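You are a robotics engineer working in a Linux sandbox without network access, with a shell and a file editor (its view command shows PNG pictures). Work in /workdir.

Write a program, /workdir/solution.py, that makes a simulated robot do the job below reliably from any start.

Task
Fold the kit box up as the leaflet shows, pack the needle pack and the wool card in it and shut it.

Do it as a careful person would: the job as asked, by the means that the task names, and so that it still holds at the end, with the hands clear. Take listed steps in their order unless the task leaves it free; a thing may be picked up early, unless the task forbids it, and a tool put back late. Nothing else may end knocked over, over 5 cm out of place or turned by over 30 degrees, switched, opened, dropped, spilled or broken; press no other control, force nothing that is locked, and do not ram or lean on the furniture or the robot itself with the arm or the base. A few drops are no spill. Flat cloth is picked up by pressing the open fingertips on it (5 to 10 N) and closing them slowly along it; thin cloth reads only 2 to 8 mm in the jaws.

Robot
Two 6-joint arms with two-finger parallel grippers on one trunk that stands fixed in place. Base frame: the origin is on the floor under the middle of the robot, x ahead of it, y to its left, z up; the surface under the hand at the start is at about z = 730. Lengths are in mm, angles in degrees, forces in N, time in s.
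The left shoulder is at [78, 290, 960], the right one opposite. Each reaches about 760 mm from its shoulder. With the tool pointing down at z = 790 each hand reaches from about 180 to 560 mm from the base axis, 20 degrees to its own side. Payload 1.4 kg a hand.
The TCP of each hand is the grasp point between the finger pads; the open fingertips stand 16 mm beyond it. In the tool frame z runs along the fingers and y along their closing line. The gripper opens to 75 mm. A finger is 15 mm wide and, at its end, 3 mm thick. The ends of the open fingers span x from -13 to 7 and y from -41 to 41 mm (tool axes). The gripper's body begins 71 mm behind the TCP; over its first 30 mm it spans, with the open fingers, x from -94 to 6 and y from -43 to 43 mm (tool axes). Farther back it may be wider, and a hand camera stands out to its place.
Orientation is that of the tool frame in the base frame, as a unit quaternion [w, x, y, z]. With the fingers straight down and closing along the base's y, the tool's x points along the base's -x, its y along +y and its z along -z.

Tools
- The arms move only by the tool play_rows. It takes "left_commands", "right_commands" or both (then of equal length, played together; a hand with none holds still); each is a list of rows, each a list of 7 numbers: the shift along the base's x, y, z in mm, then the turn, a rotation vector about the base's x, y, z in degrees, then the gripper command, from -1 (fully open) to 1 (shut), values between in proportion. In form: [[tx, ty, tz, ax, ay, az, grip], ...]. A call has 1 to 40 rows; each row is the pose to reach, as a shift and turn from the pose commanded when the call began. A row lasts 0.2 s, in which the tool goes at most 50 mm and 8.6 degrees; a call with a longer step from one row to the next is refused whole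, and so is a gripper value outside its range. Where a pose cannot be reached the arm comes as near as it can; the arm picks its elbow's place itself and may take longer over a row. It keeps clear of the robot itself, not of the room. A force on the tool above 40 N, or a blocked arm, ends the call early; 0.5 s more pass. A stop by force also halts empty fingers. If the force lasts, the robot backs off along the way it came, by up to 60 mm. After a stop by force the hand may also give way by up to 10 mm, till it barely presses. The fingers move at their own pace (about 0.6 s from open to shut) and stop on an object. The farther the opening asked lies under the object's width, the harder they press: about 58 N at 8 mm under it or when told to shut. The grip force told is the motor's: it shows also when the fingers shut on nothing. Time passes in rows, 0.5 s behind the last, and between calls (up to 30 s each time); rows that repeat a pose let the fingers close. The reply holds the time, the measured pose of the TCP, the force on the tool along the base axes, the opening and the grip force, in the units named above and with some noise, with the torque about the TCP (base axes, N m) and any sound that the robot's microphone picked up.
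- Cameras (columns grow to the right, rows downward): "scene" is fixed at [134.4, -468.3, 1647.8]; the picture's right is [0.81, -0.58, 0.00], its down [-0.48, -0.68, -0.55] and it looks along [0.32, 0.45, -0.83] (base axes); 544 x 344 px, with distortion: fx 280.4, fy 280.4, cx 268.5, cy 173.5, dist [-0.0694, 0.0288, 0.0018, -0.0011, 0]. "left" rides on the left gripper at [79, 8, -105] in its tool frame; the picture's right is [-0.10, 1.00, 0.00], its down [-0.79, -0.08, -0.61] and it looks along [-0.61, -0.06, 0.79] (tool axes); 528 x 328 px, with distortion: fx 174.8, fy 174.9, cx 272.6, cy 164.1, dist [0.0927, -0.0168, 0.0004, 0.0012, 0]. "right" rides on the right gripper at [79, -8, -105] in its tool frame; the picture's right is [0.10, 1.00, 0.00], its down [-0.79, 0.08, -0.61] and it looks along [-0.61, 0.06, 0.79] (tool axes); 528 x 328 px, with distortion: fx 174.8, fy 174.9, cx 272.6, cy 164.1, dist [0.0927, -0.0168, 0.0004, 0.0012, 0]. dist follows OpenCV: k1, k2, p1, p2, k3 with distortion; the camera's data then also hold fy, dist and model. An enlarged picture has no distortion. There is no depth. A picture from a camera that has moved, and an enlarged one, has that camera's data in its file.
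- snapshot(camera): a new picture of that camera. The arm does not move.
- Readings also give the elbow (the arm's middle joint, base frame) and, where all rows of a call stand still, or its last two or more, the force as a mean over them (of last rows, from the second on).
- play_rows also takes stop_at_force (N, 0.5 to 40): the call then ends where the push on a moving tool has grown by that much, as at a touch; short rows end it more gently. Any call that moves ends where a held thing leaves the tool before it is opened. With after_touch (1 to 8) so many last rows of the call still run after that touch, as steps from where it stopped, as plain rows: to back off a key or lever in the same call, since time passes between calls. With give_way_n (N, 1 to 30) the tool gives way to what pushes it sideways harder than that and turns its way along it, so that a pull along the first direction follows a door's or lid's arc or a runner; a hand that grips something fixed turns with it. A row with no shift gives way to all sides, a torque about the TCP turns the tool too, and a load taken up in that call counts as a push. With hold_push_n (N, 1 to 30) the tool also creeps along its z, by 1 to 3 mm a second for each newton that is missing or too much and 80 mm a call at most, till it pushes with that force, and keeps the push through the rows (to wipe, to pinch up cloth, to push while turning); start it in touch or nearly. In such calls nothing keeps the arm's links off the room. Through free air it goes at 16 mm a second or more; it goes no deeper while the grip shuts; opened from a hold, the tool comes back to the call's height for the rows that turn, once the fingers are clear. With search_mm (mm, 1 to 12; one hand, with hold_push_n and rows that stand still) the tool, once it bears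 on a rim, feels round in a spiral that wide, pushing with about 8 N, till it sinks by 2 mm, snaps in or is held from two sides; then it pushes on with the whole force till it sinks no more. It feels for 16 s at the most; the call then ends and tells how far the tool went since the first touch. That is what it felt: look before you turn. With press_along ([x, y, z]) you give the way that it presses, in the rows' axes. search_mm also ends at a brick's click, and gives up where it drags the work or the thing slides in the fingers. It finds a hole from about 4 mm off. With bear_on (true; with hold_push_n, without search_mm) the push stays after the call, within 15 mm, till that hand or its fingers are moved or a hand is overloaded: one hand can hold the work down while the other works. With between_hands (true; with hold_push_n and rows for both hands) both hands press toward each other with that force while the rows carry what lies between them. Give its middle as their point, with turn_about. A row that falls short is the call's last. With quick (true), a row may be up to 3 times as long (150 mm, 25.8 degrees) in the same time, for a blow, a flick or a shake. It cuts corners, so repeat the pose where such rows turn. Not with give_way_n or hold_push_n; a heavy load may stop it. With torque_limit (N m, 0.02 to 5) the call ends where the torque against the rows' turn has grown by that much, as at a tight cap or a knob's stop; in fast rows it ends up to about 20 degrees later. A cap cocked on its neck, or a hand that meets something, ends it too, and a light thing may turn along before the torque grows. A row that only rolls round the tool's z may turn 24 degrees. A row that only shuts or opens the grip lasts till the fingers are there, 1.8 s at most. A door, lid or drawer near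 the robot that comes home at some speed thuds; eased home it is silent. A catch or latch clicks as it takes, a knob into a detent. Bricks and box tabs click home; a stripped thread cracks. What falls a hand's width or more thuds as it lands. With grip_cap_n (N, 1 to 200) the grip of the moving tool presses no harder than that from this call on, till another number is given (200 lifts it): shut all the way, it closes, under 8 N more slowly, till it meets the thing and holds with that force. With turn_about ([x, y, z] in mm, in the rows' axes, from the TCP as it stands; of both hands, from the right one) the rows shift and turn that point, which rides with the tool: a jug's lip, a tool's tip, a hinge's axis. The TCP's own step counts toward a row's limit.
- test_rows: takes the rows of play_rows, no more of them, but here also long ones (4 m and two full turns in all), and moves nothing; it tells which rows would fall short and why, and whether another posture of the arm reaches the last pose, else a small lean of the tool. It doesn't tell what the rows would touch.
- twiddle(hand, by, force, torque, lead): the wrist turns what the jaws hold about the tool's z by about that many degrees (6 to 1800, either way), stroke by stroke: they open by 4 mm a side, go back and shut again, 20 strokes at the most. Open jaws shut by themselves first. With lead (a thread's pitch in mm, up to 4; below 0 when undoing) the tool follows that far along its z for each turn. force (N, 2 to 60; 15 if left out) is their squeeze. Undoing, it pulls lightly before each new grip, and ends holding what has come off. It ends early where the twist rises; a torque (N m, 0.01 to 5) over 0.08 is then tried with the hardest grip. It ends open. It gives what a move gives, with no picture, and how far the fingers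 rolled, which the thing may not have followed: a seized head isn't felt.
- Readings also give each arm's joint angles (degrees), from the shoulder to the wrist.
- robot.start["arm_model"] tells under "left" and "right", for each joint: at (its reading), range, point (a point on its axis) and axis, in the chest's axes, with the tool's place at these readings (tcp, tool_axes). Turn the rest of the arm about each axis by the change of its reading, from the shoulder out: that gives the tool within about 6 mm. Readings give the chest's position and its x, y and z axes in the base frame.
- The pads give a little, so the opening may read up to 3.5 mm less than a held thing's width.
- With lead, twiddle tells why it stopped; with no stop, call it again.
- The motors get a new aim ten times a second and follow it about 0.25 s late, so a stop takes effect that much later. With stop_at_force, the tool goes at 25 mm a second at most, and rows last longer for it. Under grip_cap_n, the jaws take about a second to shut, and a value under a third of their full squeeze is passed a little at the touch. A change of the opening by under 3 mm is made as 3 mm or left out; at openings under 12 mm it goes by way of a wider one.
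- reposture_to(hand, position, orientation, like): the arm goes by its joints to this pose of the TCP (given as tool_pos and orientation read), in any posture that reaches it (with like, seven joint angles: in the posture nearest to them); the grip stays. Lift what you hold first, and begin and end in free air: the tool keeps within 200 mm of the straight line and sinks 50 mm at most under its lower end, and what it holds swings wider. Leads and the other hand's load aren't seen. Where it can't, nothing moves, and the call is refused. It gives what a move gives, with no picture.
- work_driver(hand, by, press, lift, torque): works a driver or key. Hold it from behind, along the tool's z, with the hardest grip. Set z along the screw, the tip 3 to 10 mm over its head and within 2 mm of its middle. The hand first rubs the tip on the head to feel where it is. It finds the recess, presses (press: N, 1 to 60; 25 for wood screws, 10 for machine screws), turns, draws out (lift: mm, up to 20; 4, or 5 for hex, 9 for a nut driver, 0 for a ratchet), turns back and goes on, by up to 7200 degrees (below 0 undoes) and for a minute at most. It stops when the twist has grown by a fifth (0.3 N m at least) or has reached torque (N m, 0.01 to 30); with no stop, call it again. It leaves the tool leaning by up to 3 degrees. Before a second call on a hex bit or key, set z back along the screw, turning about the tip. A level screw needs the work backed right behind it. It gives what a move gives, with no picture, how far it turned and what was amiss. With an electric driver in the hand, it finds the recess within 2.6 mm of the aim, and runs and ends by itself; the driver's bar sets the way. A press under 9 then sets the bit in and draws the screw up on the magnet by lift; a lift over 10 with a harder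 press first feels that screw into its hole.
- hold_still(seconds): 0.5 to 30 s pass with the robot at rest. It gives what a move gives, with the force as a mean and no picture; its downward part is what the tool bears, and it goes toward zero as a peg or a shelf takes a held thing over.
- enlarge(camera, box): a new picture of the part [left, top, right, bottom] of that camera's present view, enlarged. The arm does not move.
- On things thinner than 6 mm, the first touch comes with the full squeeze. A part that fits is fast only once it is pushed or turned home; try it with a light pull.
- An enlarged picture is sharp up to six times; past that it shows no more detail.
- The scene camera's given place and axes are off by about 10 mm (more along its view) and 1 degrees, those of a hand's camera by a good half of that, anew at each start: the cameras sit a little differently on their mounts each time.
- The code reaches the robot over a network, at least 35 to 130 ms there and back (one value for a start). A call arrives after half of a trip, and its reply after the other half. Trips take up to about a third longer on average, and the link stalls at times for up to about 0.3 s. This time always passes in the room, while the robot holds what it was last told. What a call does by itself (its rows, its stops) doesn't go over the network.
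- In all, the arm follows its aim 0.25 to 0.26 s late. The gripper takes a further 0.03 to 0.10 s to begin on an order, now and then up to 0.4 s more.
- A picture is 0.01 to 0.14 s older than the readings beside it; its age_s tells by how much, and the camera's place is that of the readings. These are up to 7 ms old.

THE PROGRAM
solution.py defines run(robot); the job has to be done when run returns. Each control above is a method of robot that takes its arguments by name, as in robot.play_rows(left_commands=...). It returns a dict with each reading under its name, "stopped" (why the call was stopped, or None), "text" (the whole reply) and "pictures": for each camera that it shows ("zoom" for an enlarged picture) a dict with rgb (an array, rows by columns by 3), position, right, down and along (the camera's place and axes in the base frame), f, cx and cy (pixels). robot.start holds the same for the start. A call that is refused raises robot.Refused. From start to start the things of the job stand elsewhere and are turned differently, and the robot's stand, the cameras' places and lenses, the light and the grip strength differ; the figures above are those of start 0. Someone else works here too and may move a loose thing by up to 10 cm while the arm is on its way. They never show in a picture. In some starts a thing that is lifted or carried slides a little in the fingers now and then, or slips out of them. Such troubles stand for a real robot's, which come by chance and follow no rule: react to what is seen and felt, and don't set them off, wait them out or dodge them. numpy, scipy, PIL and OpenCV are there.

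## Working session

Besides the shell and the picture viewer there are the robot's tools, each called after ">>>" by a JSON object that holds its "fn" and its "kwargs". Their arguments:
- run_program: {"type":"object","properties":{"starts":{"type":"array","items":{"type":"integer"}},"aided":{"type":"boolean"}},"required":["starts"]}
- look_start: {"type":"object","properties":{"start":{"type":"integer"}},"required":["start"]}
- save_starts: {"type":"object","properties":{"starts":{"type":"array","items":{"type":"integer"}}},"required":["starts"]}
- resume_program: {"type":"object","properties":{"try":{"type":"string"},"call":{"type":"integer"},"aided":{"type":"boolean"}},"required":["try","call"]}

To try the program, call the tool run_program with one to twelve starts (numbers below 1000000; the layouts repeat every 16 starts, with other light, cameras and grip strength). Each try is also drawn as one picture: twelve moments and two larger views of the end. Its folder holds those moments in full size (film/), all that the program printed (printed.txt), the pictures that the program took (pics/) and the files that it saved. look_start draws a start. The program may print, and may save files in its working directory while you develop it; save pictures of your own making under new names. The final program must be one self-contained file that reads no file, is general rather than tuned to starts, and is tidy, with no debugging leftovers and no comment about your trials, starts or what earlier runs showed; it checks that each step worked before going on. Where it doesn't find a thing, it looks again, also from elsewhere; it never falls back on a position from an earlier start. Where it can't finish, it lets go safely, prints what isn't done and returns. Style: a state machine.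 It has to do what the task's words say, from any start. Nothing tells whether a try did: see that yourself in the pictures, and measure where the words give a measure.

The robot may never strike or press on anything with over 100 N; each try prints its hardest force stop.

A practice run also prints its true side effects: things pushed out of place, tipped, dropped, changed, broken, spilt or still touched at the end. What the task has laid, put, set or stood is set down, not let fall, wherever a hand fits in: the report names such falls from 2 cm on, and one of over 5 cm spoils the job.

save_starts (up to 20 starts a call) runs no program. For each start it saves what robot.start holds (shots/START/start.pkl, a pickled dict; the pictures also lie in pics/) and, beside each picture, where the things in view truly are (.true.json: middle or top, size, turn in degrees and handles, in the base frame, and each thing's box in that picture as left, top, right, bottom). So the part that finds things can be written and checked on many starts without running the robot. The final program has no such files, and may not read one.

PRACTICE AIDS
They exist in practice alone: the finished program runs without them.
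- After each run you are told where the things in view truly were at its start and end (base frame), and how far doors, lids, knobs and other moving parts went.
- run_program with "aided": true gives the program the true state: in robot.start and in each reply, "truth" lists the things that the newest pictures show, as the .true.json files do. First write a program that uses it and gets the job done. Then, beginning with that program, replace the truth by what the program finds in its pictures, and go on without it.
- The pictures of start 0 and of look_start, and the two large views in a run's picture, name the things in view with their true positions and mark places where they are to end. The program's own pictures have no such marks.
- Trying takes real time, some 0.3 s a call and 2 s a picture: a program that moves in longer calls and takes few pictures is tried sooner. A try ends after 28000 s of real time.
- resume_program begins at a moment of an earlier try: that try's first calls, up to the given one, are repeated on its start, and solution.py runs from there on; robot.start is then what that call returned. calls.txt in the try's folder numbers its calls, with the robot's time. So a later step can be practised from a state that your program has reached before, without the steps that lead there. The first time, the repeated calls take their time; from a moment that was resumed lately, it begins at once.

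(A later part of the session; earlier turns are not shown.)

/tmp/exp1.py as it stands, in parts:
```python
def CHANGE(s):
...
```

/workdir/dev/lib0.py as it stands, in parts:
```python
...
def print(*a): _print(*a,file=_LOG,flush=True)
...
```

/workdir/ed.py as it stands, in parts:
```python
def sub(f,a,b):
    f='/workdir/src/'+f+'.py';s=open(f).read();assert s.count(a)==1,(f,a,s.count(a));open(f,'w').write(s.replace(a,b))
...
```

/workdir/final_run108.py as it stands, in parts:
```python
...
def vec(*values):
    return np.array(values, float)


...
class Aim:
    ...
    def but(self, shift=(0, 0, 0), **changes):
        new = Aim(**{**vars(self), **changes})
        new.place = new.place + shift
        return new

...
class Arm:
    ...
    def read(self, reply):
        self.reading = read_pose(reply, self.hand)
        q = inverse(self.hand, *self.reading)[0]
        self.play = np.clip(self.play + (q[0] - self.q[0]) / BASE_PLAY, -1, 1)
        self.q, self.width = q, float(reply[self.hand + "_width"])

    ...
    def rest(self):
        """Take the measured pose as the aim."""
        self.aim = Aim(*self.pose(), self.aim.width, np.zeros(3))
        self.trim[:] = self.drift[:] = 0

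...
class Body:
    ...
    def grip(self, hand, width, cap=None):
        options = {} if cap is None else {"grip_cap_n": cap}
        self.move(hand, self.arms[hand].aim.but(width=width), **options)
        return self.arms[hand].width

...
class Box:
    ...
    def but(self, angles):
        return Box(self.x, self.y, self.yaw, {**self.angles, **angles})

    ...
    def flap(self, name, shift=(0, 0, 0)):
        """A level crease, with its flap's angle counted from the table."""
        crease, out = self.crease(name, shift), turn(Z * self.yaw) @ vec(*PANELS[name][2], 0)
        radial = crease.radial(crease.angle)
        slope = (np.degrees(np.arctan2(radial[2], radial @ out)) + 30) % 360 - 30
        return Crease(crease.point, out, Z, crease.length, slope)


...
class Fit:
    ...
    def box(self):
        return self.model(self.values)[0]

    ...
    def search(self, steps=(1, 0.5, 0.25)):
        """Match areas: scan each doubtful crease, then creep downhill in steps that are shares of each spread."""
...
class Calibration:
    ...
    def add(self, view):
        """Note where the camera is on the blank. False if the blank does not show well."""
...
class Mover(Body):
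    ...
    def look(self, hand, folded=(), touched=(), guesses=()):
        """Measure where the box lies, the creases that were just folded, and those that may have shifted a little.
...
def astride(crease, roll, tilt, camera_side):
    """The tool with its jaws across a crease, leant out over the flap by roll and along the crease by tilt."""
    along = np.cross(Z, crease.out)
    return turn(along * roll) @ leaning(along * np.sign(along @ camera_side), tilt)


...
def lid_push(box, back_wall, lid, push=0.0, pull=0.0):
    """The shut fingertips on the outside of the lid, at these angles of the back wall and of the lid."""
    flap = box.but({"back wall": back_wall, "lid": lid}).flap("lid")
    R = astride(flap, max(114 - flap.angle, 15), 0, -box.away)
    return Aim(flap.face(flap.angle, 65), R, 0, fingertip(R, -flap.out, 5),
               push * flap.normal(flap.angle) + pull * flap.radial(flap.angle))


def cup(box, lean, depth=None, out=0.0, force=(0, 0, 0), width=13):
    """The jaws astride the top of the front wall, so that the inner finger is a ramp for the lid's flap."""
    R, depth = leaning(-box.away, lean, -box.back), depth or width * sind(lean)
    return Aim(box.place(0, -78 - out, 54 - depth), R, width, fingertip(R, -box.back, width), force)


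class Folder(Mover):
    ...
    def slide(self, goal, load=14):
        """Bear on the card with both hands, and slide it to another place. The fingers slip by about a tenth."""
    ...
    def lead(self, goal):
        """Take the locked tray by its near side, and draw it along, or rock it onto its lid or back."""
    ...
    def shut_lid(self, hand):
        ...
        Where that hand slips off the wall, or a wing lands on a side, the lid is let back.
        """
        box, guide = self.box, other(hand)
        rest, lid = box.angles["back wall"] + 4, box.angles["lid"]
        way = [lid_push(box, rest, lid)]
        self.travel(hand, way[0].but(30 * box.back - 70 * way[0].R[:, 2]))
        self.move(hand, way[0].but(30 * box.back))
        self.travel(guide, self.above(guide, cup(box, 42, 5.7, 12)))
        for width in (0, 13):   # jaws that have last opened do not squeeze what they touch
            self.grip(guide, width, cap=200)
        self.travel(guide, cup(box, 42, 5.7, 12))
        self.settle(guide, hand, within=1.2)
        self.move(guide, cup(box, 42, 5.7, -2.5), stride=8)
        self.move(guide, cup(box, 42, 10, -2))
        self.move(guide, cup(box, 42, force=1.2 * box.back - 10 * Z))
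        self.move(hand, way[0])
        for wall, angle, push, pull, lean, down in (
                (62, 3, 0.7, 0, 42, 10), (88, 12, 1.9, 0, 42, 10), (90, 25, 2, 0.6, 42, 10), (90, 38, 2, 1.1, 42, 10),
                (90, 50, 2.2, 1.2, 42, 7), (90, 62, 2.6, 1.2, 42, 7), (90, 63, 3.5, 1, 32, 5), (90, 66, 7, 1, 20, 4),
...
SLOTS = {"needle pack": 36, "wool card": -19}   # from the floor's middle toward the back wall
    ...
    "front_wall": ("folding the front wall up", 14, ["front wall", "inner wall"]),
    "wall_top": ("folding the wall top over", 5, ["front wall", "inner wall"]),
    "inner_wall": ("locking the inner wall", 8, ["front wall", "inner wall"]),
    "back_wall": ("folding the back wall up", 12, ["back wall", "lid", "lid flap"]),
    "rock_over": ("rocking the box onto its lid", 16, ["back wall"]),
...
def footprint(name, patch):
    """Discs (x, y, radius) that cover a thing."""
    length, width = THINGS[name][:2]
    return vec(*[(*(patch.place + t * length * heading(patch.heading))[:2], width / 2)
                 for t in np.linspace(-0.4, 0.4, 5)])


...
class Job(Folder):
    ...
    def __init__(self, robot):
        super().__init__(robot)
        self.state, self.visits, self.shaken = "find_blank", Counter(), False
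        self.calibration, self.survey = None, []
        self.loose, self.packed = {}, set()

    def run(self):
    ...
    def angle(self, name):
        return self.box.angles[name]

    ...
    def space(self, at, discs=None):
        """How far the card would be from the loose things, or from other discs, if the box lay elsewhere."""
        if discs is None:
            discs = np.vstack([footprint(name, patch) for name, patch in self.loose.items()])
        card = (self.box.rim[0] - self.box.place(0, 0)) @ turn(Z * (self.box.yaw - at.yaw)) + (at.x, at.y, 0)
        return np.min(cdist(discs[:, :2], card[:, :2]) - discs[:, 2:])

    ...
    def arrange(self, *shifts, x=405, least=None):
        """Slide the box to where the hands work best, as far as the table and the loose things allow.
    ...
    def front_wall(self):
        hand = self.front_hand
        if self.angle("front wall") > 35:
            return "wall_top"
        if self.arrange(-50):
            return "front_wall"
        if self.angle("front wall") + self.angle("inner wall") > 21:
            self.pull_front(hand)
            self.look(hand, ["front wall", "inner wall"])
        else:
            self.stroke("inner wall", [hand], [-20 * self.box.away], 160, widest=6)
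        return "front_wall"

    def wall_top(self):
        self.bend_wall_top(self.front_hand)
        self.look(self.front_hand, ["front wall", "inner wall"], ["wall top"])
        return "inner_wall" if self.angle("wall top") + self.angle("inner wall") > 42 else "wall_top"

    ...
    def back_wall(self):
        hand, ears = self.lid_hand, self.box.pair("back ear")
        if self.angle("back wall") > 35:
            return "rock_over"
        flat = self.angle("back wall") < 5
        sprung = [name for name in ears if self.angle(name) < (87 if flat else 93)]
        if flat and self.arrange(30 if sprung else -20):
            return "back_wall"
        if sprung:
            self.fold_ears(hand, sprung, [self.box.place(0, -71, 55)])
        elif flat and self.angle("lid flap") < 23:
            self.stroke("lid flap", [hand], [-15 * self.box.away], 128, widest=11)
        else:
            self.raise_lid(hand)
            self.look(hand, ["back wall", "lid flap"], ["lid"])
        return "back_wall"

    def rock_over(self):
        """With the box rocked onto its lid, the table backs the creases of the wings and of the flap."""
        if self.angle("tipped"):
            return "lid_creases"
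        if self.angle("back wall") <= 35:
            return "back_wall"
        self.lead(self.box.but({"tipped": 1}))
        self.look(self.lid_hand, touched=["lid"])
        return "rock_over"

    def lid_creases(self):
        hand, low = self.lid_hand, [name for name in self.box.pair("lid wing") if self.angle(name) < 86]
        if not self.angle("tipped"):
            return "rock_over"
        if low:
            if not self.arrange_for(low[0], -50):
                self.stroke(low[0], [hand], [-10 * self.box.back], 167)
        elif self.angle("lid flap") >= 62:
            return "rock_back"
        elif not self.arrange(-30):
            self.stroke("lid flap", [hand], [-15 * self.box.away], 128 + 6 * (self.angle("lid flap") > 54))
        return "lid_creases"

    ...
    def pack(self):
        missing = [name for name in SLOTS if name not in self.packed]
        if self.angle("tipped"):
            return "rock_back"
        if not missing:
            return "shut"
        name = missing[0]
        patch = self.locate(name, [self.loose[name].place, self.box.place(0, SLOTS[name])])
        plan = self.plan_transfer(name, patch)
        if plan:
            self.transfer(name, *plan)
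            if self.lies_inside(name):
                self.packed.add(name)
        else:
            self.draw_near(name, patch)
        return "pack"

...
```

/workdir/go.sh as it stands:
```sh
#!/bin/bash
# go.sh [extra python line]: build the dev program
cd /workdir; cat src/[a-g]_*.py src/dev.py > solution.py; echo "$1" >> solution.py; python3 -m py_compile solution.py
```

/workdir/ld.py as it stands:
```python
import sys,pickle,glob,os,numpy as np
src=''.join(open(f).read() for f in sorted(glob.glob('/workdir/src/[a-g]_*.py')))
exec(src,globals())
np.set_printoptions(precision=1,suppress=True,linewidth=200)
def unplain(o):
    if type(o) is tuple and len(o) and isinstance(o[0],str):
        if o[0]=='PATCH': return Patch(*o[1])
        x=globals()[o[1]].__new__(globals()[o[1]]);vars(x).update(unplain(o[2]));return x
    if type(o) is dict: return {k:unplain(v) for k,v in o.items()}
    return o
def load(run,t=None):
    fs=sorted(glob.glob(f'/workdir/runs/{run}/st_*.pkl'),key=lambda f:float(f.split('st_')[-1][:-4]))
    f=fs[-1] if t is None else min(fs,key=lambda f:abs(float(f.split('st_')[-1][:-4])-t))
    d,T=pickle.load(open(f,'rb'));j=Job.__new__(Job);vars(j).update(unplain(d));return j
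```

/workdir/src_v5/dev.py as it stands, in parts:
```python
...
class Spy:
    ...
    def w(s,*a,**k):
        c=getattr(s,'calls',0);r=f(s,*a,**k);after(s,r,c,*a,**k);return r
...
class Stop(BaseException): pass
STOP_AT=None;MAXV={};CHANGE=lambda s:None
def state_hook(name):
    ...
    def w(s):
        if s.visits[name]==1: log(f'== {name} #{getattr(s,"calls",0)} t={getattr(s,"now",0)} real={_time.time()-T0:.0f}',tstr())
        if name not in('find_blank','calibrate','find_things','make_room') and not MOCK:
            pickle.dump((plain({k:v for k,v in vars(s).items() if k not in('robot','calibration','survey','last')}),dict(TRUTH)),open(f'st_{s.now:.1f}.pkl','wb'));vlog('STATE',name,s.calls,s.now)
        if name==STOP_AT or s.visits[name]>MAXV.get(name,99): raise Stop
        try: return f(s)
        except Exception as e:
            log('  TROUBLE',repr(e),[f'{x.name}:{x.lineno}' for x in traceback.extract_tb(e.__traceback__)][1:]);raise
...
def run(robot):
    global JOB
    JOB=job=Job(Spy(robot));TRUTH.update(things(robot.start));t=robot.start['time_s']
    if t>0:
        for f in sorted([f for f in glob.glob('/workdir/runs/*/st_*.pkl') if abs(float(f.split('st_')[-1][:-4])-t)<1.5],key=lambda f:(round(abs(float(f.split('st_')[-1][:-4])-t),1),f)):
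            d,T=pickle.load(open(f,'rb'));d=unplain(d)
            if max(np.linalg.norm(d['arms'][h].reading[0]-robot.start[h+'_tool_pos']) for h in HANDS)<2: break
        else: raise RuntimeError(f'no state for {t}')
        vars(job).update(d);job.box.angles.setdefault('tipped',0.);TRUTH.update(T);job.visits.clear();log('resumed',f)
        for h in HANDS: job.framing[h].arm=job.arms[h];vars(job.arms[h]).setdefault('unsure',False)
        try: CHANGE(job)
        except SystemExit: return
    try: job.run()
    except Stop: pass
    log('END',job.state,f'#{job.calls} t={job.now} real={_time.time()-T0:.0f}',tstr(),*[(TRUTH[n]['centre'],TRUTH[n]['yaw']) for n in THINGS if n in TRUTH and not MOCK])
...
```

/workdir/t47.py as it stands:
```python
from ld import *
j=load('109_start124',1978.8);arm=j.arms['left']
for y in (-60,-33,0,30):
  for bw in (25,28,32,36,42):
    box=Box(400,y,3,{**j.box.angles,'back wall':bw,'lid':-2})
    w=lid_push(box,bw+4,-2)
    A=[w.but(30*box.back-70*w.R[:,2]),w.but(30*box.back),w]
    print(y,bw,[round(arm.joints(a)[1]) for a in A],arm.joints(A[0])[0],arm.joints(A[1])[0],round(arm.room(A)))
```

View /workdir/runs/108_start131/film.png

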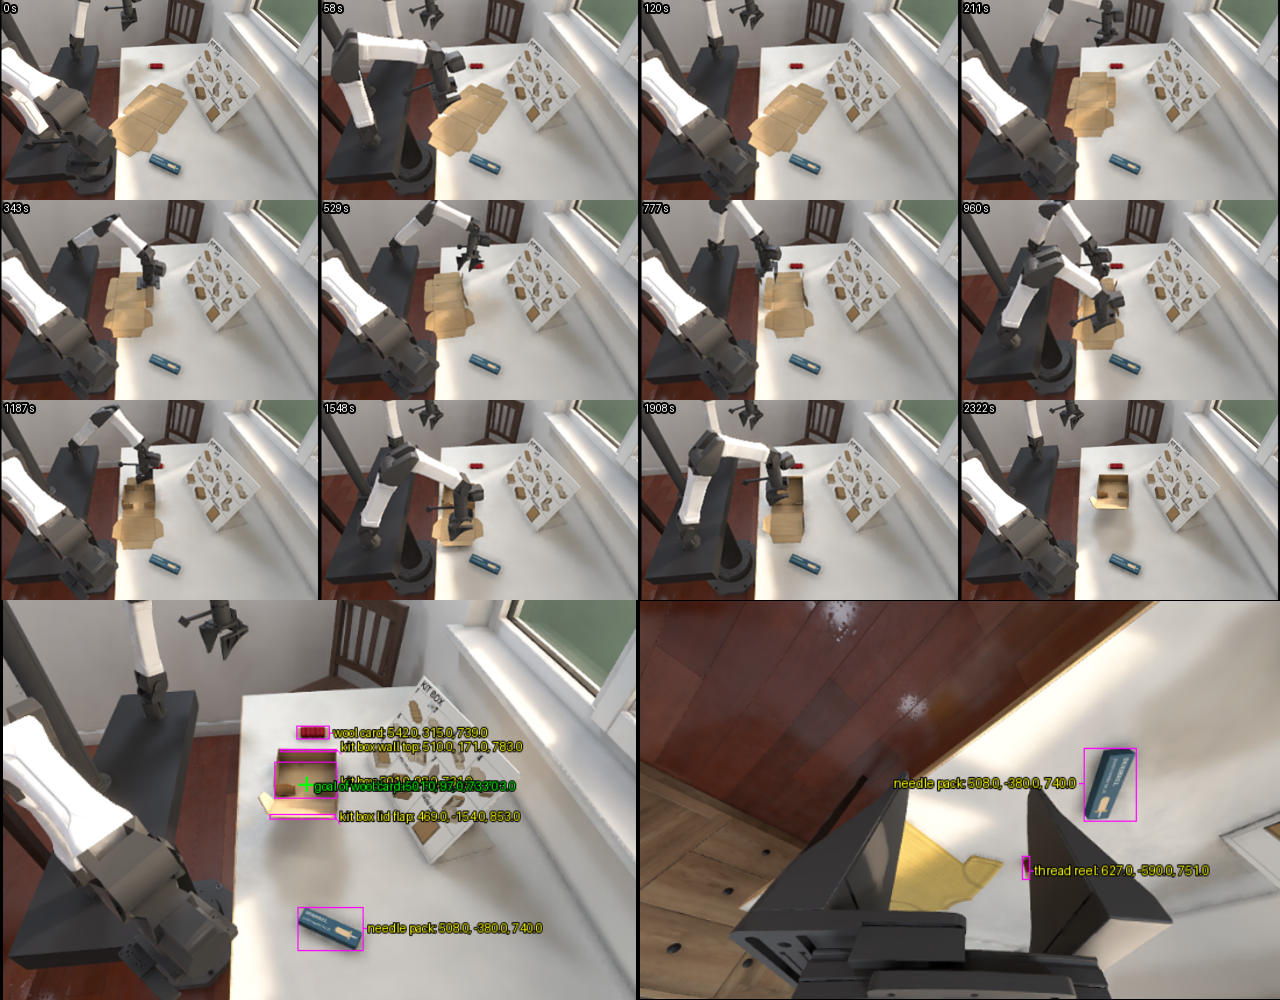

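```bash
cd /workdir; sed -n 28,48p runs/109_start131/log.txt | cut -c1-170; n=$(grep -n "arrange/slide:1360 row 9" runs/109_start131/calls_log.txt | cut -d: -f1); sed -n "$((n-8)),$((n+28))p" runs/109_start131/calls_log.txt | cut -c1-220; grep -c "slide.*force on the tool" runs/10[14]_*/log.txt | grep -v ":0"
```

```text
  slide to (375,90,177)
  see r (374,90,178) err[ 4.1  2.  -0.2] q0.94/130/1
  stroke ls l cam-1 tilt0 roll33 d15 peak62 N20 room34
  see l (366,90,179) err[0.3 2.4 0.5] ls=26/27 q0.98/260/2
  stroke ls l cam-1 tilt0 roll33 d14 peak68 N23 room36
  see l (361,90,179) err[0.9 2.6 0.3] ls=30/32 q0.99/254/2
  stroke ls l cam-1 tilt0 roll45 d16 peak91 N20 room37
  see l (361,90,179) err[ 0.5  2.7 -0.1] ls=52/52 q1.00/220/2
  sweep_side #267-286
  see l (351,90,182) err[ 0.4  3.2 -0.3] ls=88/88 lfe=-20/-18 lbe=-20/-19 q0.95/248/2
  NOTE arrange/slide:1360 row 9 (left hand): the force on the tool passed its limit at 40 N (the readings are from after the stop); the commanded pose is now the measured
  TROUBLE Trouble('the robot stopped a move') ['sides:1958', 'arrange_for:1951', 'arrange:1941', 'w:2225', 'slide:1360', 'move_both:374', 'play:410']
  see r (376,81,183) err[ 4.7  1.  -0.7] ls=90/87 rs=-1/0 q0.96/248/2
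  NOTE arrange/slide:1360 row 10 (left hand): the force on the tool passed its limit at 40 N (the readings are from after the stop); the commanded pose is now the measure
  TROUBLE Trouble('the robot stopped a move') ['sides:1958', 'arrange_for:1951', 'arrange:1941', 'w:2225', 'slide:1360', 'move_both:374', 'play:410']
  see r (403,75,186) err[4.2 2.3 0.3] ls=88/87 rs=-0/0 q0.99/216/2
  slide to (470,70,177)
  see r (479,69,179) err[ 4.6  1.1 -0.2] q0.94/135/1
  stroke rs l cam-1 tilt15 roll33 d10 peak39 N23 room5
  see l (478,70,178) err[2.2 2.7 0.3] rs=13/14 q1.00/356/2
  stroke rs l cam-1 tilt15 roll33 d14 peak55 N23 room4
   #294 press/travel:1080 l[   1.1 -132.1   11.2] m[-1.1  2.1 -0.2] w0.0 g29 F1 L6 | [351, 87] -178.0 t0 ls=88
   #295 press/settle:423 l[  -2.6 -128.3   11.6] m[ 2.6 -1.7 -0.6] w0.0 g28 F2 L3 | [351, 87] -178.0 t0 ls=88
   #296 press/settle:423 l[   2.  -130.4   10.8] m[-2.   0.4  0.2] w0.0 g28 F2 L1 | [351, 87] -178.0 t0 ls=88
   #297 press/settle:423 l[  -1.  -131.6   11.6] m[ 1.   1.6 -0.6] w0.0 g28 F1 L4 | [351, 87] -178.0 t0 ls=88
   #298 press/settle:423 l[  -1.4 -129.1   11.1] m[ 1.4 -0.9 -0.1] w0.0 g28 F2 L4 | [351, 87] -178.0 t0 ls=88
   #299 slide/press:1318 l[   3.3 -130.3    0.2] m[-3.3  0.3  2.8] w0.0 g28 F11 L34 | [351, 87] -178.0 t0 ls=88
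   #300 press/travel:1080 l[   3.4 -130.3    0.1] m[-3.4  0.3  2.9] w0.0 g28 F12 L34 r[ -1.2 228.7  11. ] m[ 1.2  1.3 -0. ] w0.0 g41 F1 L8 | [351, 87] -178.0 t0 ls=88
   #301 slide/press:1318 l[   3.3 -130.3    0.1] m[-3.3  0.3  2.9] w0.0 g28 F11 L34 r[  0.3 228.8   0. ] m[-0.3  1.2  3. ] w0.0 g42 F14 L25 | [351, 87] -178.0 t0 ls=88
  NOTE arrange/slide:1360 row 9 (left hand): the force on the tool passed its limit at 40 N (the readings are from after the stop); the commanded pose is now the measured one
   #302 arrange/slide:1360 l[ -11.7 -125.4    1.1] m[-132.4   22.5    1.9] w0.0 g0 F0 L134 r[-27.5 237.3   2. ] m[-83.6  18.4   1. ] w0.0 g42 F3 L110 | [371, 83] -177.0 t0 ls=87
  TROUBLE Trouble('the robot stopped a move') ['sides:1958', 'arrange_for:1951', 'arrange:1941', 'w:2225', 'slide:1360', 'move_both:374', 'play:410']
   #303 stand_clear/let_go:1103 l[ -18.6 -121.2   17.8] m[ 2.5 -3.3 -0.2] w15.0 g0 F1 L4 r[-29.9 237.9  17.9] m[ 0.3 -0.  -0.1] w0.0 g42 F3 L110 | [371, 83] -177.0 t0 ls=87
   #304 stand_clear/let_go:1104 l[ -14.2 -126.7   65.3] m[ 2.6 -0.2  2.1] w15.0 g0 F2 L7 r[-30.  238.2  17.9] m[ 0.4 -0.3 -0.1] w0.0 g42 F3 L110 | [371, 83] -177.0 t0 ls=87
   #305 travel/lift:1098 l[ -15.7 -126.2   94.8] m[ 4.1 -0.6  2.6] w15.0 g0 F2 L8 r[-30.  238.2  17.9] m[ 0.4 -0.3 -0.1] w0.0 g42 F4 L110 | [371, 83] -177.0 t0 ls=87
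   #306 park/travel:1080 r[-30.  238.2  17.9] m[ 0.4 -0.3 -0.1] w0.0 g41 F3 L110 | [371, 83] -177.0 t0 ls=87
   #307 stand_clear/let_go:1103 r[-29.9 237.2  18.7] m[-0.2  1.  -0.8] w15.0 g0 F3 L2 | [371, 80] -176.0 t0 ls=87
   #308 stand_clear/let_go:1104 r[-39.9 238.4  63.5] m[3.3 1.6 4. ] w15.0 g0 F2 L10 | [371, 80] -176.0 t0 ls=87
   #309 travel/lift:1098 r[-41.1 239.2  93.4] m[4.5 0.9 4. ] w15.0 g0 F1 L10 | [371, 80] -176.0 t0 ls=87
   #310 park/travel:1080 | [371, 80] -176.0 t0 ls=87
   #311 look/travel:1080 r[ -3.7  63.1 106.1] m[ 0.4 -2.3 -2.1] w74.8 g0 F1 L7 | [371, 80] -176.0 t0 ls=87
   #312 look/travel:1080 r[-1.7 62.9 99.1] m[-1.6 -2.  -1.8] w74.8 g0 F1 L9 | [371, 80] -176.0 t0 ls=87
   #314 look/travel:1080 r[-19.4  74.4  87.1] m[-2.  -2.  -0.2] w74.8 g0 F3 L5 | [371, 80] -176.0 t0 ls=87
  see r (376,81,183) err[ 4.7  1.  -0.7] ls=90/87 rs=-1/0 q0.96/248/2
STATE sides 315 617.5
   #316 press/travel:1080 l[   2.4 -131.2   12.4] m[-2.4  1.2 -1.4] w0.0 g0 F1 L7 r[-18.6  73.4  87.3] m[-1.4 -1.8 -0.4] w74.8 g0 F1 L5 | [371, 80] -176.0 t0 ls=87
   #317 press/settle:423 l[   0.9 -128.6    9.8] m[-0.9 -1.4  1.2] w0.0 g0 F2 L7 r[-18.7  73.4  87.3] m[-1.3 -1.8 -0.4] w74.8 g0 F2 L5 | [371, 80] -176.0 t0 ls=87
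   #318 press/settle:423 l[   0.3 -130.4   11.4] m[-0.3  0.4 -0.4] w0.0 g0 F2 L3 r[-18.7  73.4  87.3] m[-1.3 -1.8 -0.4] w74.8 g0 F2 L5 | [371, 80] -176.0 t0 ls=87
   #319 slide/press:1318 l[   2.7 -131.9    0.1] m[-2.7  1.9  2.9] w0.0 g0 F9 L34 r[-18.8  73.4  87.3] m[-1.2 -1.8 -0.4] w74.8 g0 F2 L5 | [371, 80] -176.0 t0 ls=87
   #320 press/travel:1080 l[   2.7 -131.9   -0. ] m[-2.7  1.9  3. ] w0.0 g0 F11 L34 r[  3.  231.2  12. ] m[-3.  -1.2 -1. ] w0.0 g42 F1 L7 | [371, 80] -176.0 t0 ls=87
   #321 press/settle:423 l[   2.7 -131.9   -0. ] m[-2.7  1.9  3. ] w0.0 g0 F11 L34 r[ -0.9 228.4  10.7] m[0.9 1.6 0.3] w0.0 g42 F1 L6 | [371, 80] -176.0 t0 ls=87
   #322 slide/press:1318 l[   2.7 -131.9   -0. ] m[-2.7  1.9  3. ] w0.0 g0 F10 L34 r[  0.  229.1  -0. ] m[-0.   0.9  3. ] w0.0 g41 F13 L29 | [371, 80] -176.0 t0 ls=87
  NOTE arrange/slide:1360 row 10 (left hand): the force on the tool passed its limit at 40 N (the readings are from after the stop); the commanded pose is now the measured one
   #323 arrange/slide:1360 l[ -22.5 -126.3    1.1] m[-98.3  15.7   1.9] w0.0 g0 F0 L104 r[-39.  238.5   2.3] m[-37.4   8.2   0.7] w0.0 g42 F2 L70 | [398, 76] -174.0 t0 ls=87
  TROUBLE Trouble('the robot stopped a move') ['sides:1958', 'arrange_for:1951', 'arrange:1941', 'w:2225', 'slide:1360', 'move_both:374', 'play:410']
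   #324 stand_clear/let_go:1103 l[ -28.1 -122.1   17.9] m[ 1.9 -3.4 -0.1] w15.0 g0 F2 L4 r[-41.5 239.2  18.1] m[ 0.2  0.1 -0. ] w0.0 g42 F3 L71 | [398, 76] -174.0 t0 ls=87
   #325 stand_clear/let_go:1104 l[ -21.3 -127.9   64.9] m[ 1.3 -0.8  2.4] w15.0 g0 F1 L8 r[-41.5 239.2  18.1] m[ 0.2  0.1 -0. ] w0.0 g42 F3 L71 | [398, 76] -174.0 t0 ls=87
   #326 travel/lift:1098 l[ -22.9 -128.2   95.5] m[ 2.9 -0.5  1.8] w15.0 g0 F1 L8 r[-41.5 239.2  18.1] m[ 0.2  0.1 -0. ] w0.0 g42 F3 L71 | [398, 76] -174.0 t0 ls=87
runs/101_start104/log.txt:1
runs/101_start106/log.txt:4
runs/104_start115/log.txt:2
```

```bash
cd /workdir; cat ed.py; python3 - <<'EOF'
from ed import *
sub('f_fold','R = astride(flap, max(114 - flap.angle, 15), 0, -box.away)','R = astride(flap, np.clip(114 - flap.angle, 15, 71), 0, -box.away)')
sub('f_fold','force=(0, 0, 0), width=13):','force=(0, 0, 0), width=13.2):')
sub('f_fold','''        for width in (0, 13):   # jaws that have last opened do not squeeze what they touch
            self.grip(guide, width, cap=200)
''','''        for width, cap in ((0, 200), (12, 200), (13.2, 15)):   # jaws that stay narrower than asked do not squeeze
            self.grip(guide, width, cap)
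''')
sub('g_job','''        self.loose, self.packed = {}, set()
''','''        self.loose = {}
''')
sub('g_job','''            discs = np.vstack([footprint(name, patch) for name, patch in self.loose.items()])
''','''            discs = vec(*[footprint(name, patch) for name, patch in self.loose.items()]).reshape(-1, 3)
''')
sub('g_job','return np.min(cdist(discs[:, :2], card[:, :2]) - discs[:, 2:])','return np.min(cdist(discs[:, :2], card[:, :2]) - discs[:, 2:], initial=1000)')
sub('g_job','missing = [name for name in SLOTS if name not in self.packed]','missing = [name for name in SLOTS if name in self.loose]')
sub('g_job','self.packed.add(name)','del self.loose[name]')
sub('g_job','''    def wall_top(self):
''','''    def wall_top(self):
        if self.shaken and self.arrange(-50):
            return "wall_top"
''')
sub('g_job','''        hand = self.front_hand
        if self.angle("front wall") < 78:
            self.clicks = 0
''','''        hand = self.front_hand
        if self.shaken and self.arrange(-50):
            return "inner_wall"
        if self.angle("front wall") < 78:
            self.clicks = 0
''')
sub('g_job','if flat and self.arrange(30 if sprung else -20):','if (flat or self.shaken) and self.arrange(30 if sprung else -20):')
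sub('g_job','''        if not self.angle("tipped"):
            return "pack" if min(map(self.angle, wings)) >= 80 and self.angle("lid flap") >= 56 else "rock_over"
        self.lead(self.box.but({"tipped": 0}))
        self.look(self.lid_hand, [*wings, "lid flap"], ["lid"])
        return "rock_back"
''','''        if self.angle("tipped"):
            self.lead(self.box.but({"tipped": 0}))
            self.look(self.lid_hand, [*wings, "lid flap"], ["lid"])
            return "rock_back"
        if min(map(self.angle, wings)) < 80 or self.angle("lid flap") < 56:
            return "rock_over"
        self.arrange(-30)
        return "pack"
''')
sub('g_job','"wall_top": ("folding the wall top over", 5,','"wall_top": ("folding the wall top over", 8,')
sub('g_job','"inner_wall": ("locking the inner wall", 8,','"inner_wall": ("locking the inner wall", 10,')
sub('g_job','"back_wall": ("folding the back wall up", 12,','"back_wall": ("folding the back wall up", 16,')
EOF
python3 t47.py; grep -n "packed" src/*.py
```

```text
def sub(f,a,b):
    f='/workdir/src/'+f+'.py';s=open(f).read();assert s.count(a)==1,(f,a,s.count(a));open(f,'w').write(s.replace(a,b))
def between(f,a,b,new):
    f='/workdir/src/'+f+'.py';s=open(f).read();assert s.count(a)==1,(f,a,s.count(a));i=s.index(a);j=s.index(b,i+1);open(f,'w').write(s[:i]+new+s[j:])
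-60 25 [18, 15, 15] [-14.9  55.   95.9  60.4  20.2 -31.9] [ -4.6  51.9 108.1  24.4  17.1  -3.3] 15
-60 28 [18, 15, 16] [-14.4  53.8  96.6  59.9  20.  -30.8] [ -4.1  50.7 108.8  23.5  17.1  -1.9] 15
-60 32 [18, 15, 16] [-13.8  52.3  97.5  59.   19.7 -29.3] [ -3.5  49.2 109.8  22.1  17.1   0.2] 15
-60 36 [17, 15, 16] [-13.   50.7  98.5  57.9  19.3 -27.5] [ -2.7  47.7 110.8  20.4  17.1   2.5] 15
-60 42 [18, 16, 17] [-11.6  47.2 100.8  54.6  19.7 -22.7] [ -1.3  45.  112.3  17.8  18.2   6.5] 16
-33 25 [18, 16, 15] [-18.8  58.3  90.2  70.5  22.4 -40.3] [ -8.8  54.6 102.4  39.4  17.8 -16. ] 15
-33 28 [18, 16, 15] [-18.4  57.2  90.9  70.1  22.2 -39.4] [ -8.3  53.4 103.2  38.6  17.7 -14.7] 15
-33 32 [18, 16, 15] [-17.8  55.6  91.9  69.5  21.8 -38.2] [ -7.7  51.7 104.3  37.2  17.6 -12.7] 15
-33 36 [19, 15, 15] [-17.1  54.1  93.   68.7  21.4 -36.7] [ -6.9  50.2 105.4  35.6  17.4 -10.5] 15
-33 42 [19, 16, 16] [-15.7  50.6  95.4  65.6  21.5 -32.4] [ -5.5  47.2 107.4  32.2  18.2  -5.9] 16
0 25 [7, 18, 16] [-23.4  62.3  83.1  80.8  25.5 -48.2] [-13.8  58.4  95.3  55.2  19.7 -29.4] 7
0 28 [7, 17, 16] [-23.   61.2  83.9  80.6  25.2 -47.6] [-13.4  57.2  96.1  54.6  19.5 -28.3] 7
0 32 [8, 17, 16] [-22.4  59.7  85.   80.2  24.8 -46.7] [-12.7  55.6  97.2  53.6  19.2 -26.7] 8
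0 36 [8, 17, 15] [-21.8  58.1  86.1  79.6  24.3 -45.5] [-12.   54.   98.4  52.3  18.9 -24.8] 8
0 42 [11, 17, 16] [-20.4  54.7  88.7  76.8  24.2 -41.8] [-10.6  50.7 100.8  48.7  19.3 -20.2] 11
30 25 [-1, 20, 18] [-27.4  66.1  76.   89.   28.4 -53.8] [-18.2  62.   88.8  67.1  22.1 -39.1] -1
30 28 [-1, 20, 17] [-27.   64.9  76.9  88.8  28.1 -53.3] [-17.8  60.8  89.6  66.6  21.8 -38.2] -1
30 32 [0, 19, 17] [-26.4  63.4  78.1  88.4  27.7 -52.5] [-17.2  59.2  90.8  65.9  21.4 -36.9] 0
30 36 [0, 19, 17] [-25.8  61.9  79.4  88.   27.2 -51.7] [-16.5  57.7  92.   64.9  21.  -35.4] 0
30 42 [3, 19, 17] [-24.5  58.4  82.2  85.5  26.9 -48.5] [-15.1  54.3  94.6  61.5  21.2 -31.2] 3
src/g_job.py:69:            print("The box is folded, packed and shut.")
```

```bash
cd /workdir; python3 - <<'EOF'
from ed import *
sub('dev',"STOP_AT=None;","FORCE=None;STOP_AT=None;")
sub('dev',"        for f in sorted([f for f in glob.glob","        for f in [FORCE] if FORCE else sorted([f for f in glob.glob")
sub('dev',"            if max(np.linalg.norm(d['arms']","            if FORCE or max(np.linalg.norm(d['arms']")
sub('dev',"        try: CHANGE(job)\n","""        if FORCE:
            for a in job.arms.values(): a.read(robot.start);a.command=a.reading;a.unsure=True;a.aim.width=a.width;a.rest()
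            job.shaken=True
        try: CHANGE(job)
""")
EOF
./go.sh
```

```text
(no output)
```

>>> {"fn": "resume_program", "kwargs": {"try": "109_start124", "call": 980, "aided": true}}

```text
start 124: the program ran to its end; ended at 2059 s after 45 calls; force stops 0; side effects: none; picture: runs/111_start124/film.png
truly, at the start (base frame, mm): kit box middle [426.0, 23.0, 731.0], turned 11.0 degrees; needle pack middle [486.0, -282.0, 740.0], turned 149.0 degrees; kit box inside top [426.0, 24.0, 733.0], turned 11.0 degrees; wool card middle [454.0, 383.0, 739.0], turned 6.0 degrees; kit box left back ear middle [296.0, 101.0, 731.0], turned to 0.0 degrees (shut 90.0, open 0.0); kit box left lid wing middle [288.0, 202.0, 731.0], turned to 0.0 degrees (shut 90.0, open 0.0); kit box back wall middle [406.0, 123.0, 731.0], turned to -0.0 degrees (shut 90.0, open 0.0); kit box lid middle [388.0, 218.0, 731.0], turned to 0.0 degrees (shut 90.0, open 0.0); kit box left side middle [316.0, 1.0, 731.0], turned to -0.0 degrees (shut 90.0, open 0.0); kit box lid flap middle [370.0, 309.0, 731.0], turned to 0.0 degrees (shut 90.0, open 0.0); kit box right lid wing middle [487.0, 241.0, 731.0], turned to 0.0 degrees (shut 90.0, open 0.0); kit box right back ear middle [516.0, 144.0, 731.0], turned to 0.0 degrees (shut 90.0, open 0.0); kit box left front ear middle [335.0, -99.0, 731.0], turned to -0.0 degrees (shut 90.0, open 0.0); kit box right side middle [536.0, 44.0, 731.0], turned to -0.0 degrees (shut 90.0, open 0.0); kit box front wall middle [445.0, -78.0, 731.0], turned to -0.0 degrees (shut 90.0, open 0.0); kit box wall top middle [451.0, -106.0, 731.0], turned to -0.0 degrees (shut 90.0, open 0.0)
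truly, at the end (base frame, mm): kit box wall top middle [404.0, -115.0, 783.0], turned to 89.4 degrees (shut 90.0, open 0.0); kit box front wall middle [404.0, -119.0, 757.0], turned to 89.4 degrees (shut 90.0, open 0.0)
truly, parts that move: kit box left back ear turns from 90 (shut) to 0 (open) degrees: 0 at the start, 0 to 93.2 on the way, 89.5 at the end; kit box left lid wing turns from 90 (shut) to 0 (open) degrees: 0 at the start, 0 to 89.5 on the way, 89.2 at the end; kit box back wall turns from 90 (shut) to 0 (open) degrees: -0 at the start, -0 to 90.6 on the way, 87.6 at the end; kit box lid turns from 90 (shut) to 0 (open) degrees: 0 at the start, -0.3 to 94.6 on the way, 93.8 at the end; kit box left side turns from 90 (shut) to 0 (open) degrees: -0 at the start, -0 to 89.9 on the way, 89.9 at the end; kit box lid flap turns from 90 (shut) to 0 (open) degrees: 0 at the start, 0 to 104.6 on the way, 85.9 at the end; kit box right lid wing turns from 90 (shut) to 0 (open) degrees: 0 at the start, 0 to 88.8 on the way, 88.6 at the end; kit box right back ear turns from 90 (shut) to 0 (open) degrees: 0 at the start, 0 to 92 on the way, 89.5 at the end
The box is folded, packed and shut.
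```

```bash
cd /workdir; cat > gw.sh <<'EOF'
#!/bin/bash
for d in "$@"; do echo -n "$(basename $d): "; grep -E "shut_lid" $d/calls_log.txt | python3 -c "
import sys,re
out=[]
for l in sys.stdin:
    if 'NOTE' in l: out.append('<'+('L' if 'left the' in l else l[20:60])+'>');continue
    m=re.findall(r'([lr])\[(.*?)\] m\[(.*?)\] w([\d.-]+) g(-?\d+)',l)
    if len(m)<2: continue
    v=sorted(m,key=lambda x:float(x[1].split()[1]))[0]
    t=re.search(r' t(\d+)',l.split('|')[1])
    s=f'{float(v[3]):.1f}/{v[4]}'+(f't{t.group(1)}' if t and t.group(1)!='0' else '')
    if not out or out[-1]!=s: out.append(s)
print(' '.join(out[2:30]))"; done
EOF
chmod +x gw.sh; ./gw.sh runs/111_*; cat runs/111_start124/log.txt | cut -c1-200; ls runs/109_start124/st_19[0-9]* ; ./go.sh "FORCE='/workdir/runs/109_start124/st_1978.8.pkl'
def CHANGE(j): j.loose={}"
```

```text
111_start124: 0.0/44 12.1/0 12.5/3 12.5/4 12.5/3t1 12.5/3t2 12.5/4t2 12.9/3t2 12.9/4t2 12.1/1 12.1/0 11.7/0 12.1/0 12.1/1 12.1/0
resumed /workdir/runs/109_start124/st_1978.8.pkl
== shut #980 t=1978.8 real=0 [400, -44] 3.0 t0 bw=36 fw=89 iw=90 lbe=93 lfe=90 llw=90 ls=90 lf=80 rbe=92 rfe=90 rlw=89 rs=89 wt=89
  shut_lid #980-1011
  see r (407,-43,3) err[ 6.5 -0.9 -0.2] bw=89/88 l=92/94 q0.99/360/2
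== inspect #1017 t=2039.9 real=31 [400, -42] 3.0 t0 bw=88 fw=89 iw=90 lbe=90 lfe=90 llw=89 ls=90 l=94 lf=86 rbe=90 rfe=90 rlw=89 rs=90 wt=89
  mismatch -22007
  mismatch -20520
  mismatch -9912
  mismatch -8977
  mismatch -11139
  mismatch -9084
== leave_edge #1024 t=2054.8 real=38 [400, -42] 3.0 t0 bw=88 fw=89 iw=90 lbe=90 lfe=90 llw=89 ls=90 l=94 lf=86 rbe=90 rfe=90 rlw=89 rs=90 wt=89
END None #1025 t=2059.2 real=39 [400, -42] 3.0 t0 bw=88 fw=89 iw=90 lbe=90 lfe=90 llw=89 ls=90 l=94 lf=86 rbe=90 rfe=90 rlw=89 rs=90 wt=89 ([406.0, -63.0, 742.0], 3.0) ([397.0, -8.0, 743.0], -178.0)
runs/109_start124/st_1927.8.pkl
runs/109_start124/st_1978.8.pkl
```

>>> {"fn": "resume_program", "kwargs": {"try": "108_start124", "call": 1064, "aided": true}}

```text
start 124: the program ran to its end; ended at 2493 s after 204 calls; force stops 0; side effects: none; picture: runs/112_start124/film.png
truly, at the start (base frame, mm): kit box middle [426.0, 23.0, 731.0], turned 11.0 degrees; needle pack middle [486.0, -282.0, 740.0], turned 149.0 degrees; kit box inside top [426.0, 24.0, 733.0], turned 11.0 degrees; wool card middle [454.0, 383.0, 739.0], turned 6.0 degrees; kit box left back ear middle [296.0, 101.0, 731.0], turned to 0.0 degrees (shut 90.0, open 0.0); kit box left lid wing middle [288.0, 202.0, 731.0], turned to 0.0 degrees (shut 90.0, open 0.0); kit box back wall middle [406.0, 123.0, 731.0], turned to -0.0 degrees (shut 90.0, open 0.0); kit box lid middle [388.0, 218.0, 731.0], turned to 0.0 degrees (shut 90.0, open 0.0); kit box left side middle [316.0, 1.0, 731.0], turned to -0.0 degrees (shut 90.0, open 0.0); kit box lid flap middle [370.0, 309.0, 731.0], turned to 0.0 degrees (shut 90.0, open 0.0); kit box right lid wing middle [487.0, 241.0, 731.0], turned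 to 0.0 degrees (shut 90.0, open 0.0); kit box right back ear middle [516.0, 144.0, 731.0], turned to 0.0 degrees (shut 90.0, open 0.0); kit box left front ear middle [335.0, -99.0, 731.0], turned to -0.0 degrees (shut 90.0, open 0.0); kit box right side middle [536.0, 44.0, 731.0], turned to -0.0 degrees (shut 90.0, open 0.0); kit box front wall middle [445.0, -78.0, 731.0], turned to -0.0 degrees (shut 90.0, open 0.0); kit box wall top middle [451.0, -106.0, 731.0], turned to -0.0 degrees (shut 90.0, open 0.0)
truly, at the end (base frame, mm): kit box middle [397.0, -26.0, 731.0], turned 3.0 degrees; needle pack middle [399.0, -18.0, 743.0], turned -177.0 degrees; kit box inside top [397.0, -24.0, 733.0], turned 3.0 degrees; wool card middle [405.0, -67.0, 742.0], turned 3.0 degrees; kit box lid flap middle [391.0, 107.0, 903.0], turned to 80.7 degrees (shut 90.0, open 0.0); kit box left lid wing middle [308.0, 89.0, 832.0], turned to 85.4 degrees (shut 90.0, open 0.0); kit box lid middle [390.0, 111.0, 825.0], turned to 50.1 degrees (shut 90.0, open 0.0); kit box wall top middle [401.0, -99.0, 782.0], turned to 93.0 degrees (shut 90.0, open 0.0)
truly, parts that move: kit box left back ear turns from 90 (shut) to 0 (open) degrees: 0 at the start, -50.9 to 162.2 on the way, 95.1 at the end; kit box left lid wing turns from 90 (shut) to 0 (open) degrees: 0 at the start, 0 to 153 on the way, 85.4 at the end; kit box back wall turns from 90 (shut) to 0 (open) degrees: -0 at the start, -2.3 to 90.6 on the way, 27.7 at the end; kit box lid turns from 90 (shut) to 0 (open) degrees: 0 at the start, -2.6 to 88.1 on the way, 50.1 at the end; kit box left side turns from 90 (shut) to 0 (open) degrees: -0 at the start, -0 to 155.5 on the way, 89.6 at the end; kit box lid flap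 turns from 90 (shut) to 0 (open) degrees: 0 at the start, -11.4 to 147.4 on the way, 80.7 at the end; kit box right lid wing turns from 90 (shut) to 0 (open) degrees: 0 at the start, 0 to 162.8 on the way, 93.8 at the end; kit box right back ear turns from 90 (shut) to 0 (open) degrees: 0 at the start, -35.7 to 160.9 on the way, 94.3 at the end
While shutting the lid: the lid does not go in.
While shutting the lid: the lid does not go in.
While shutting the lid: the lid does not go in.
The box is folded, packed and shut.
```

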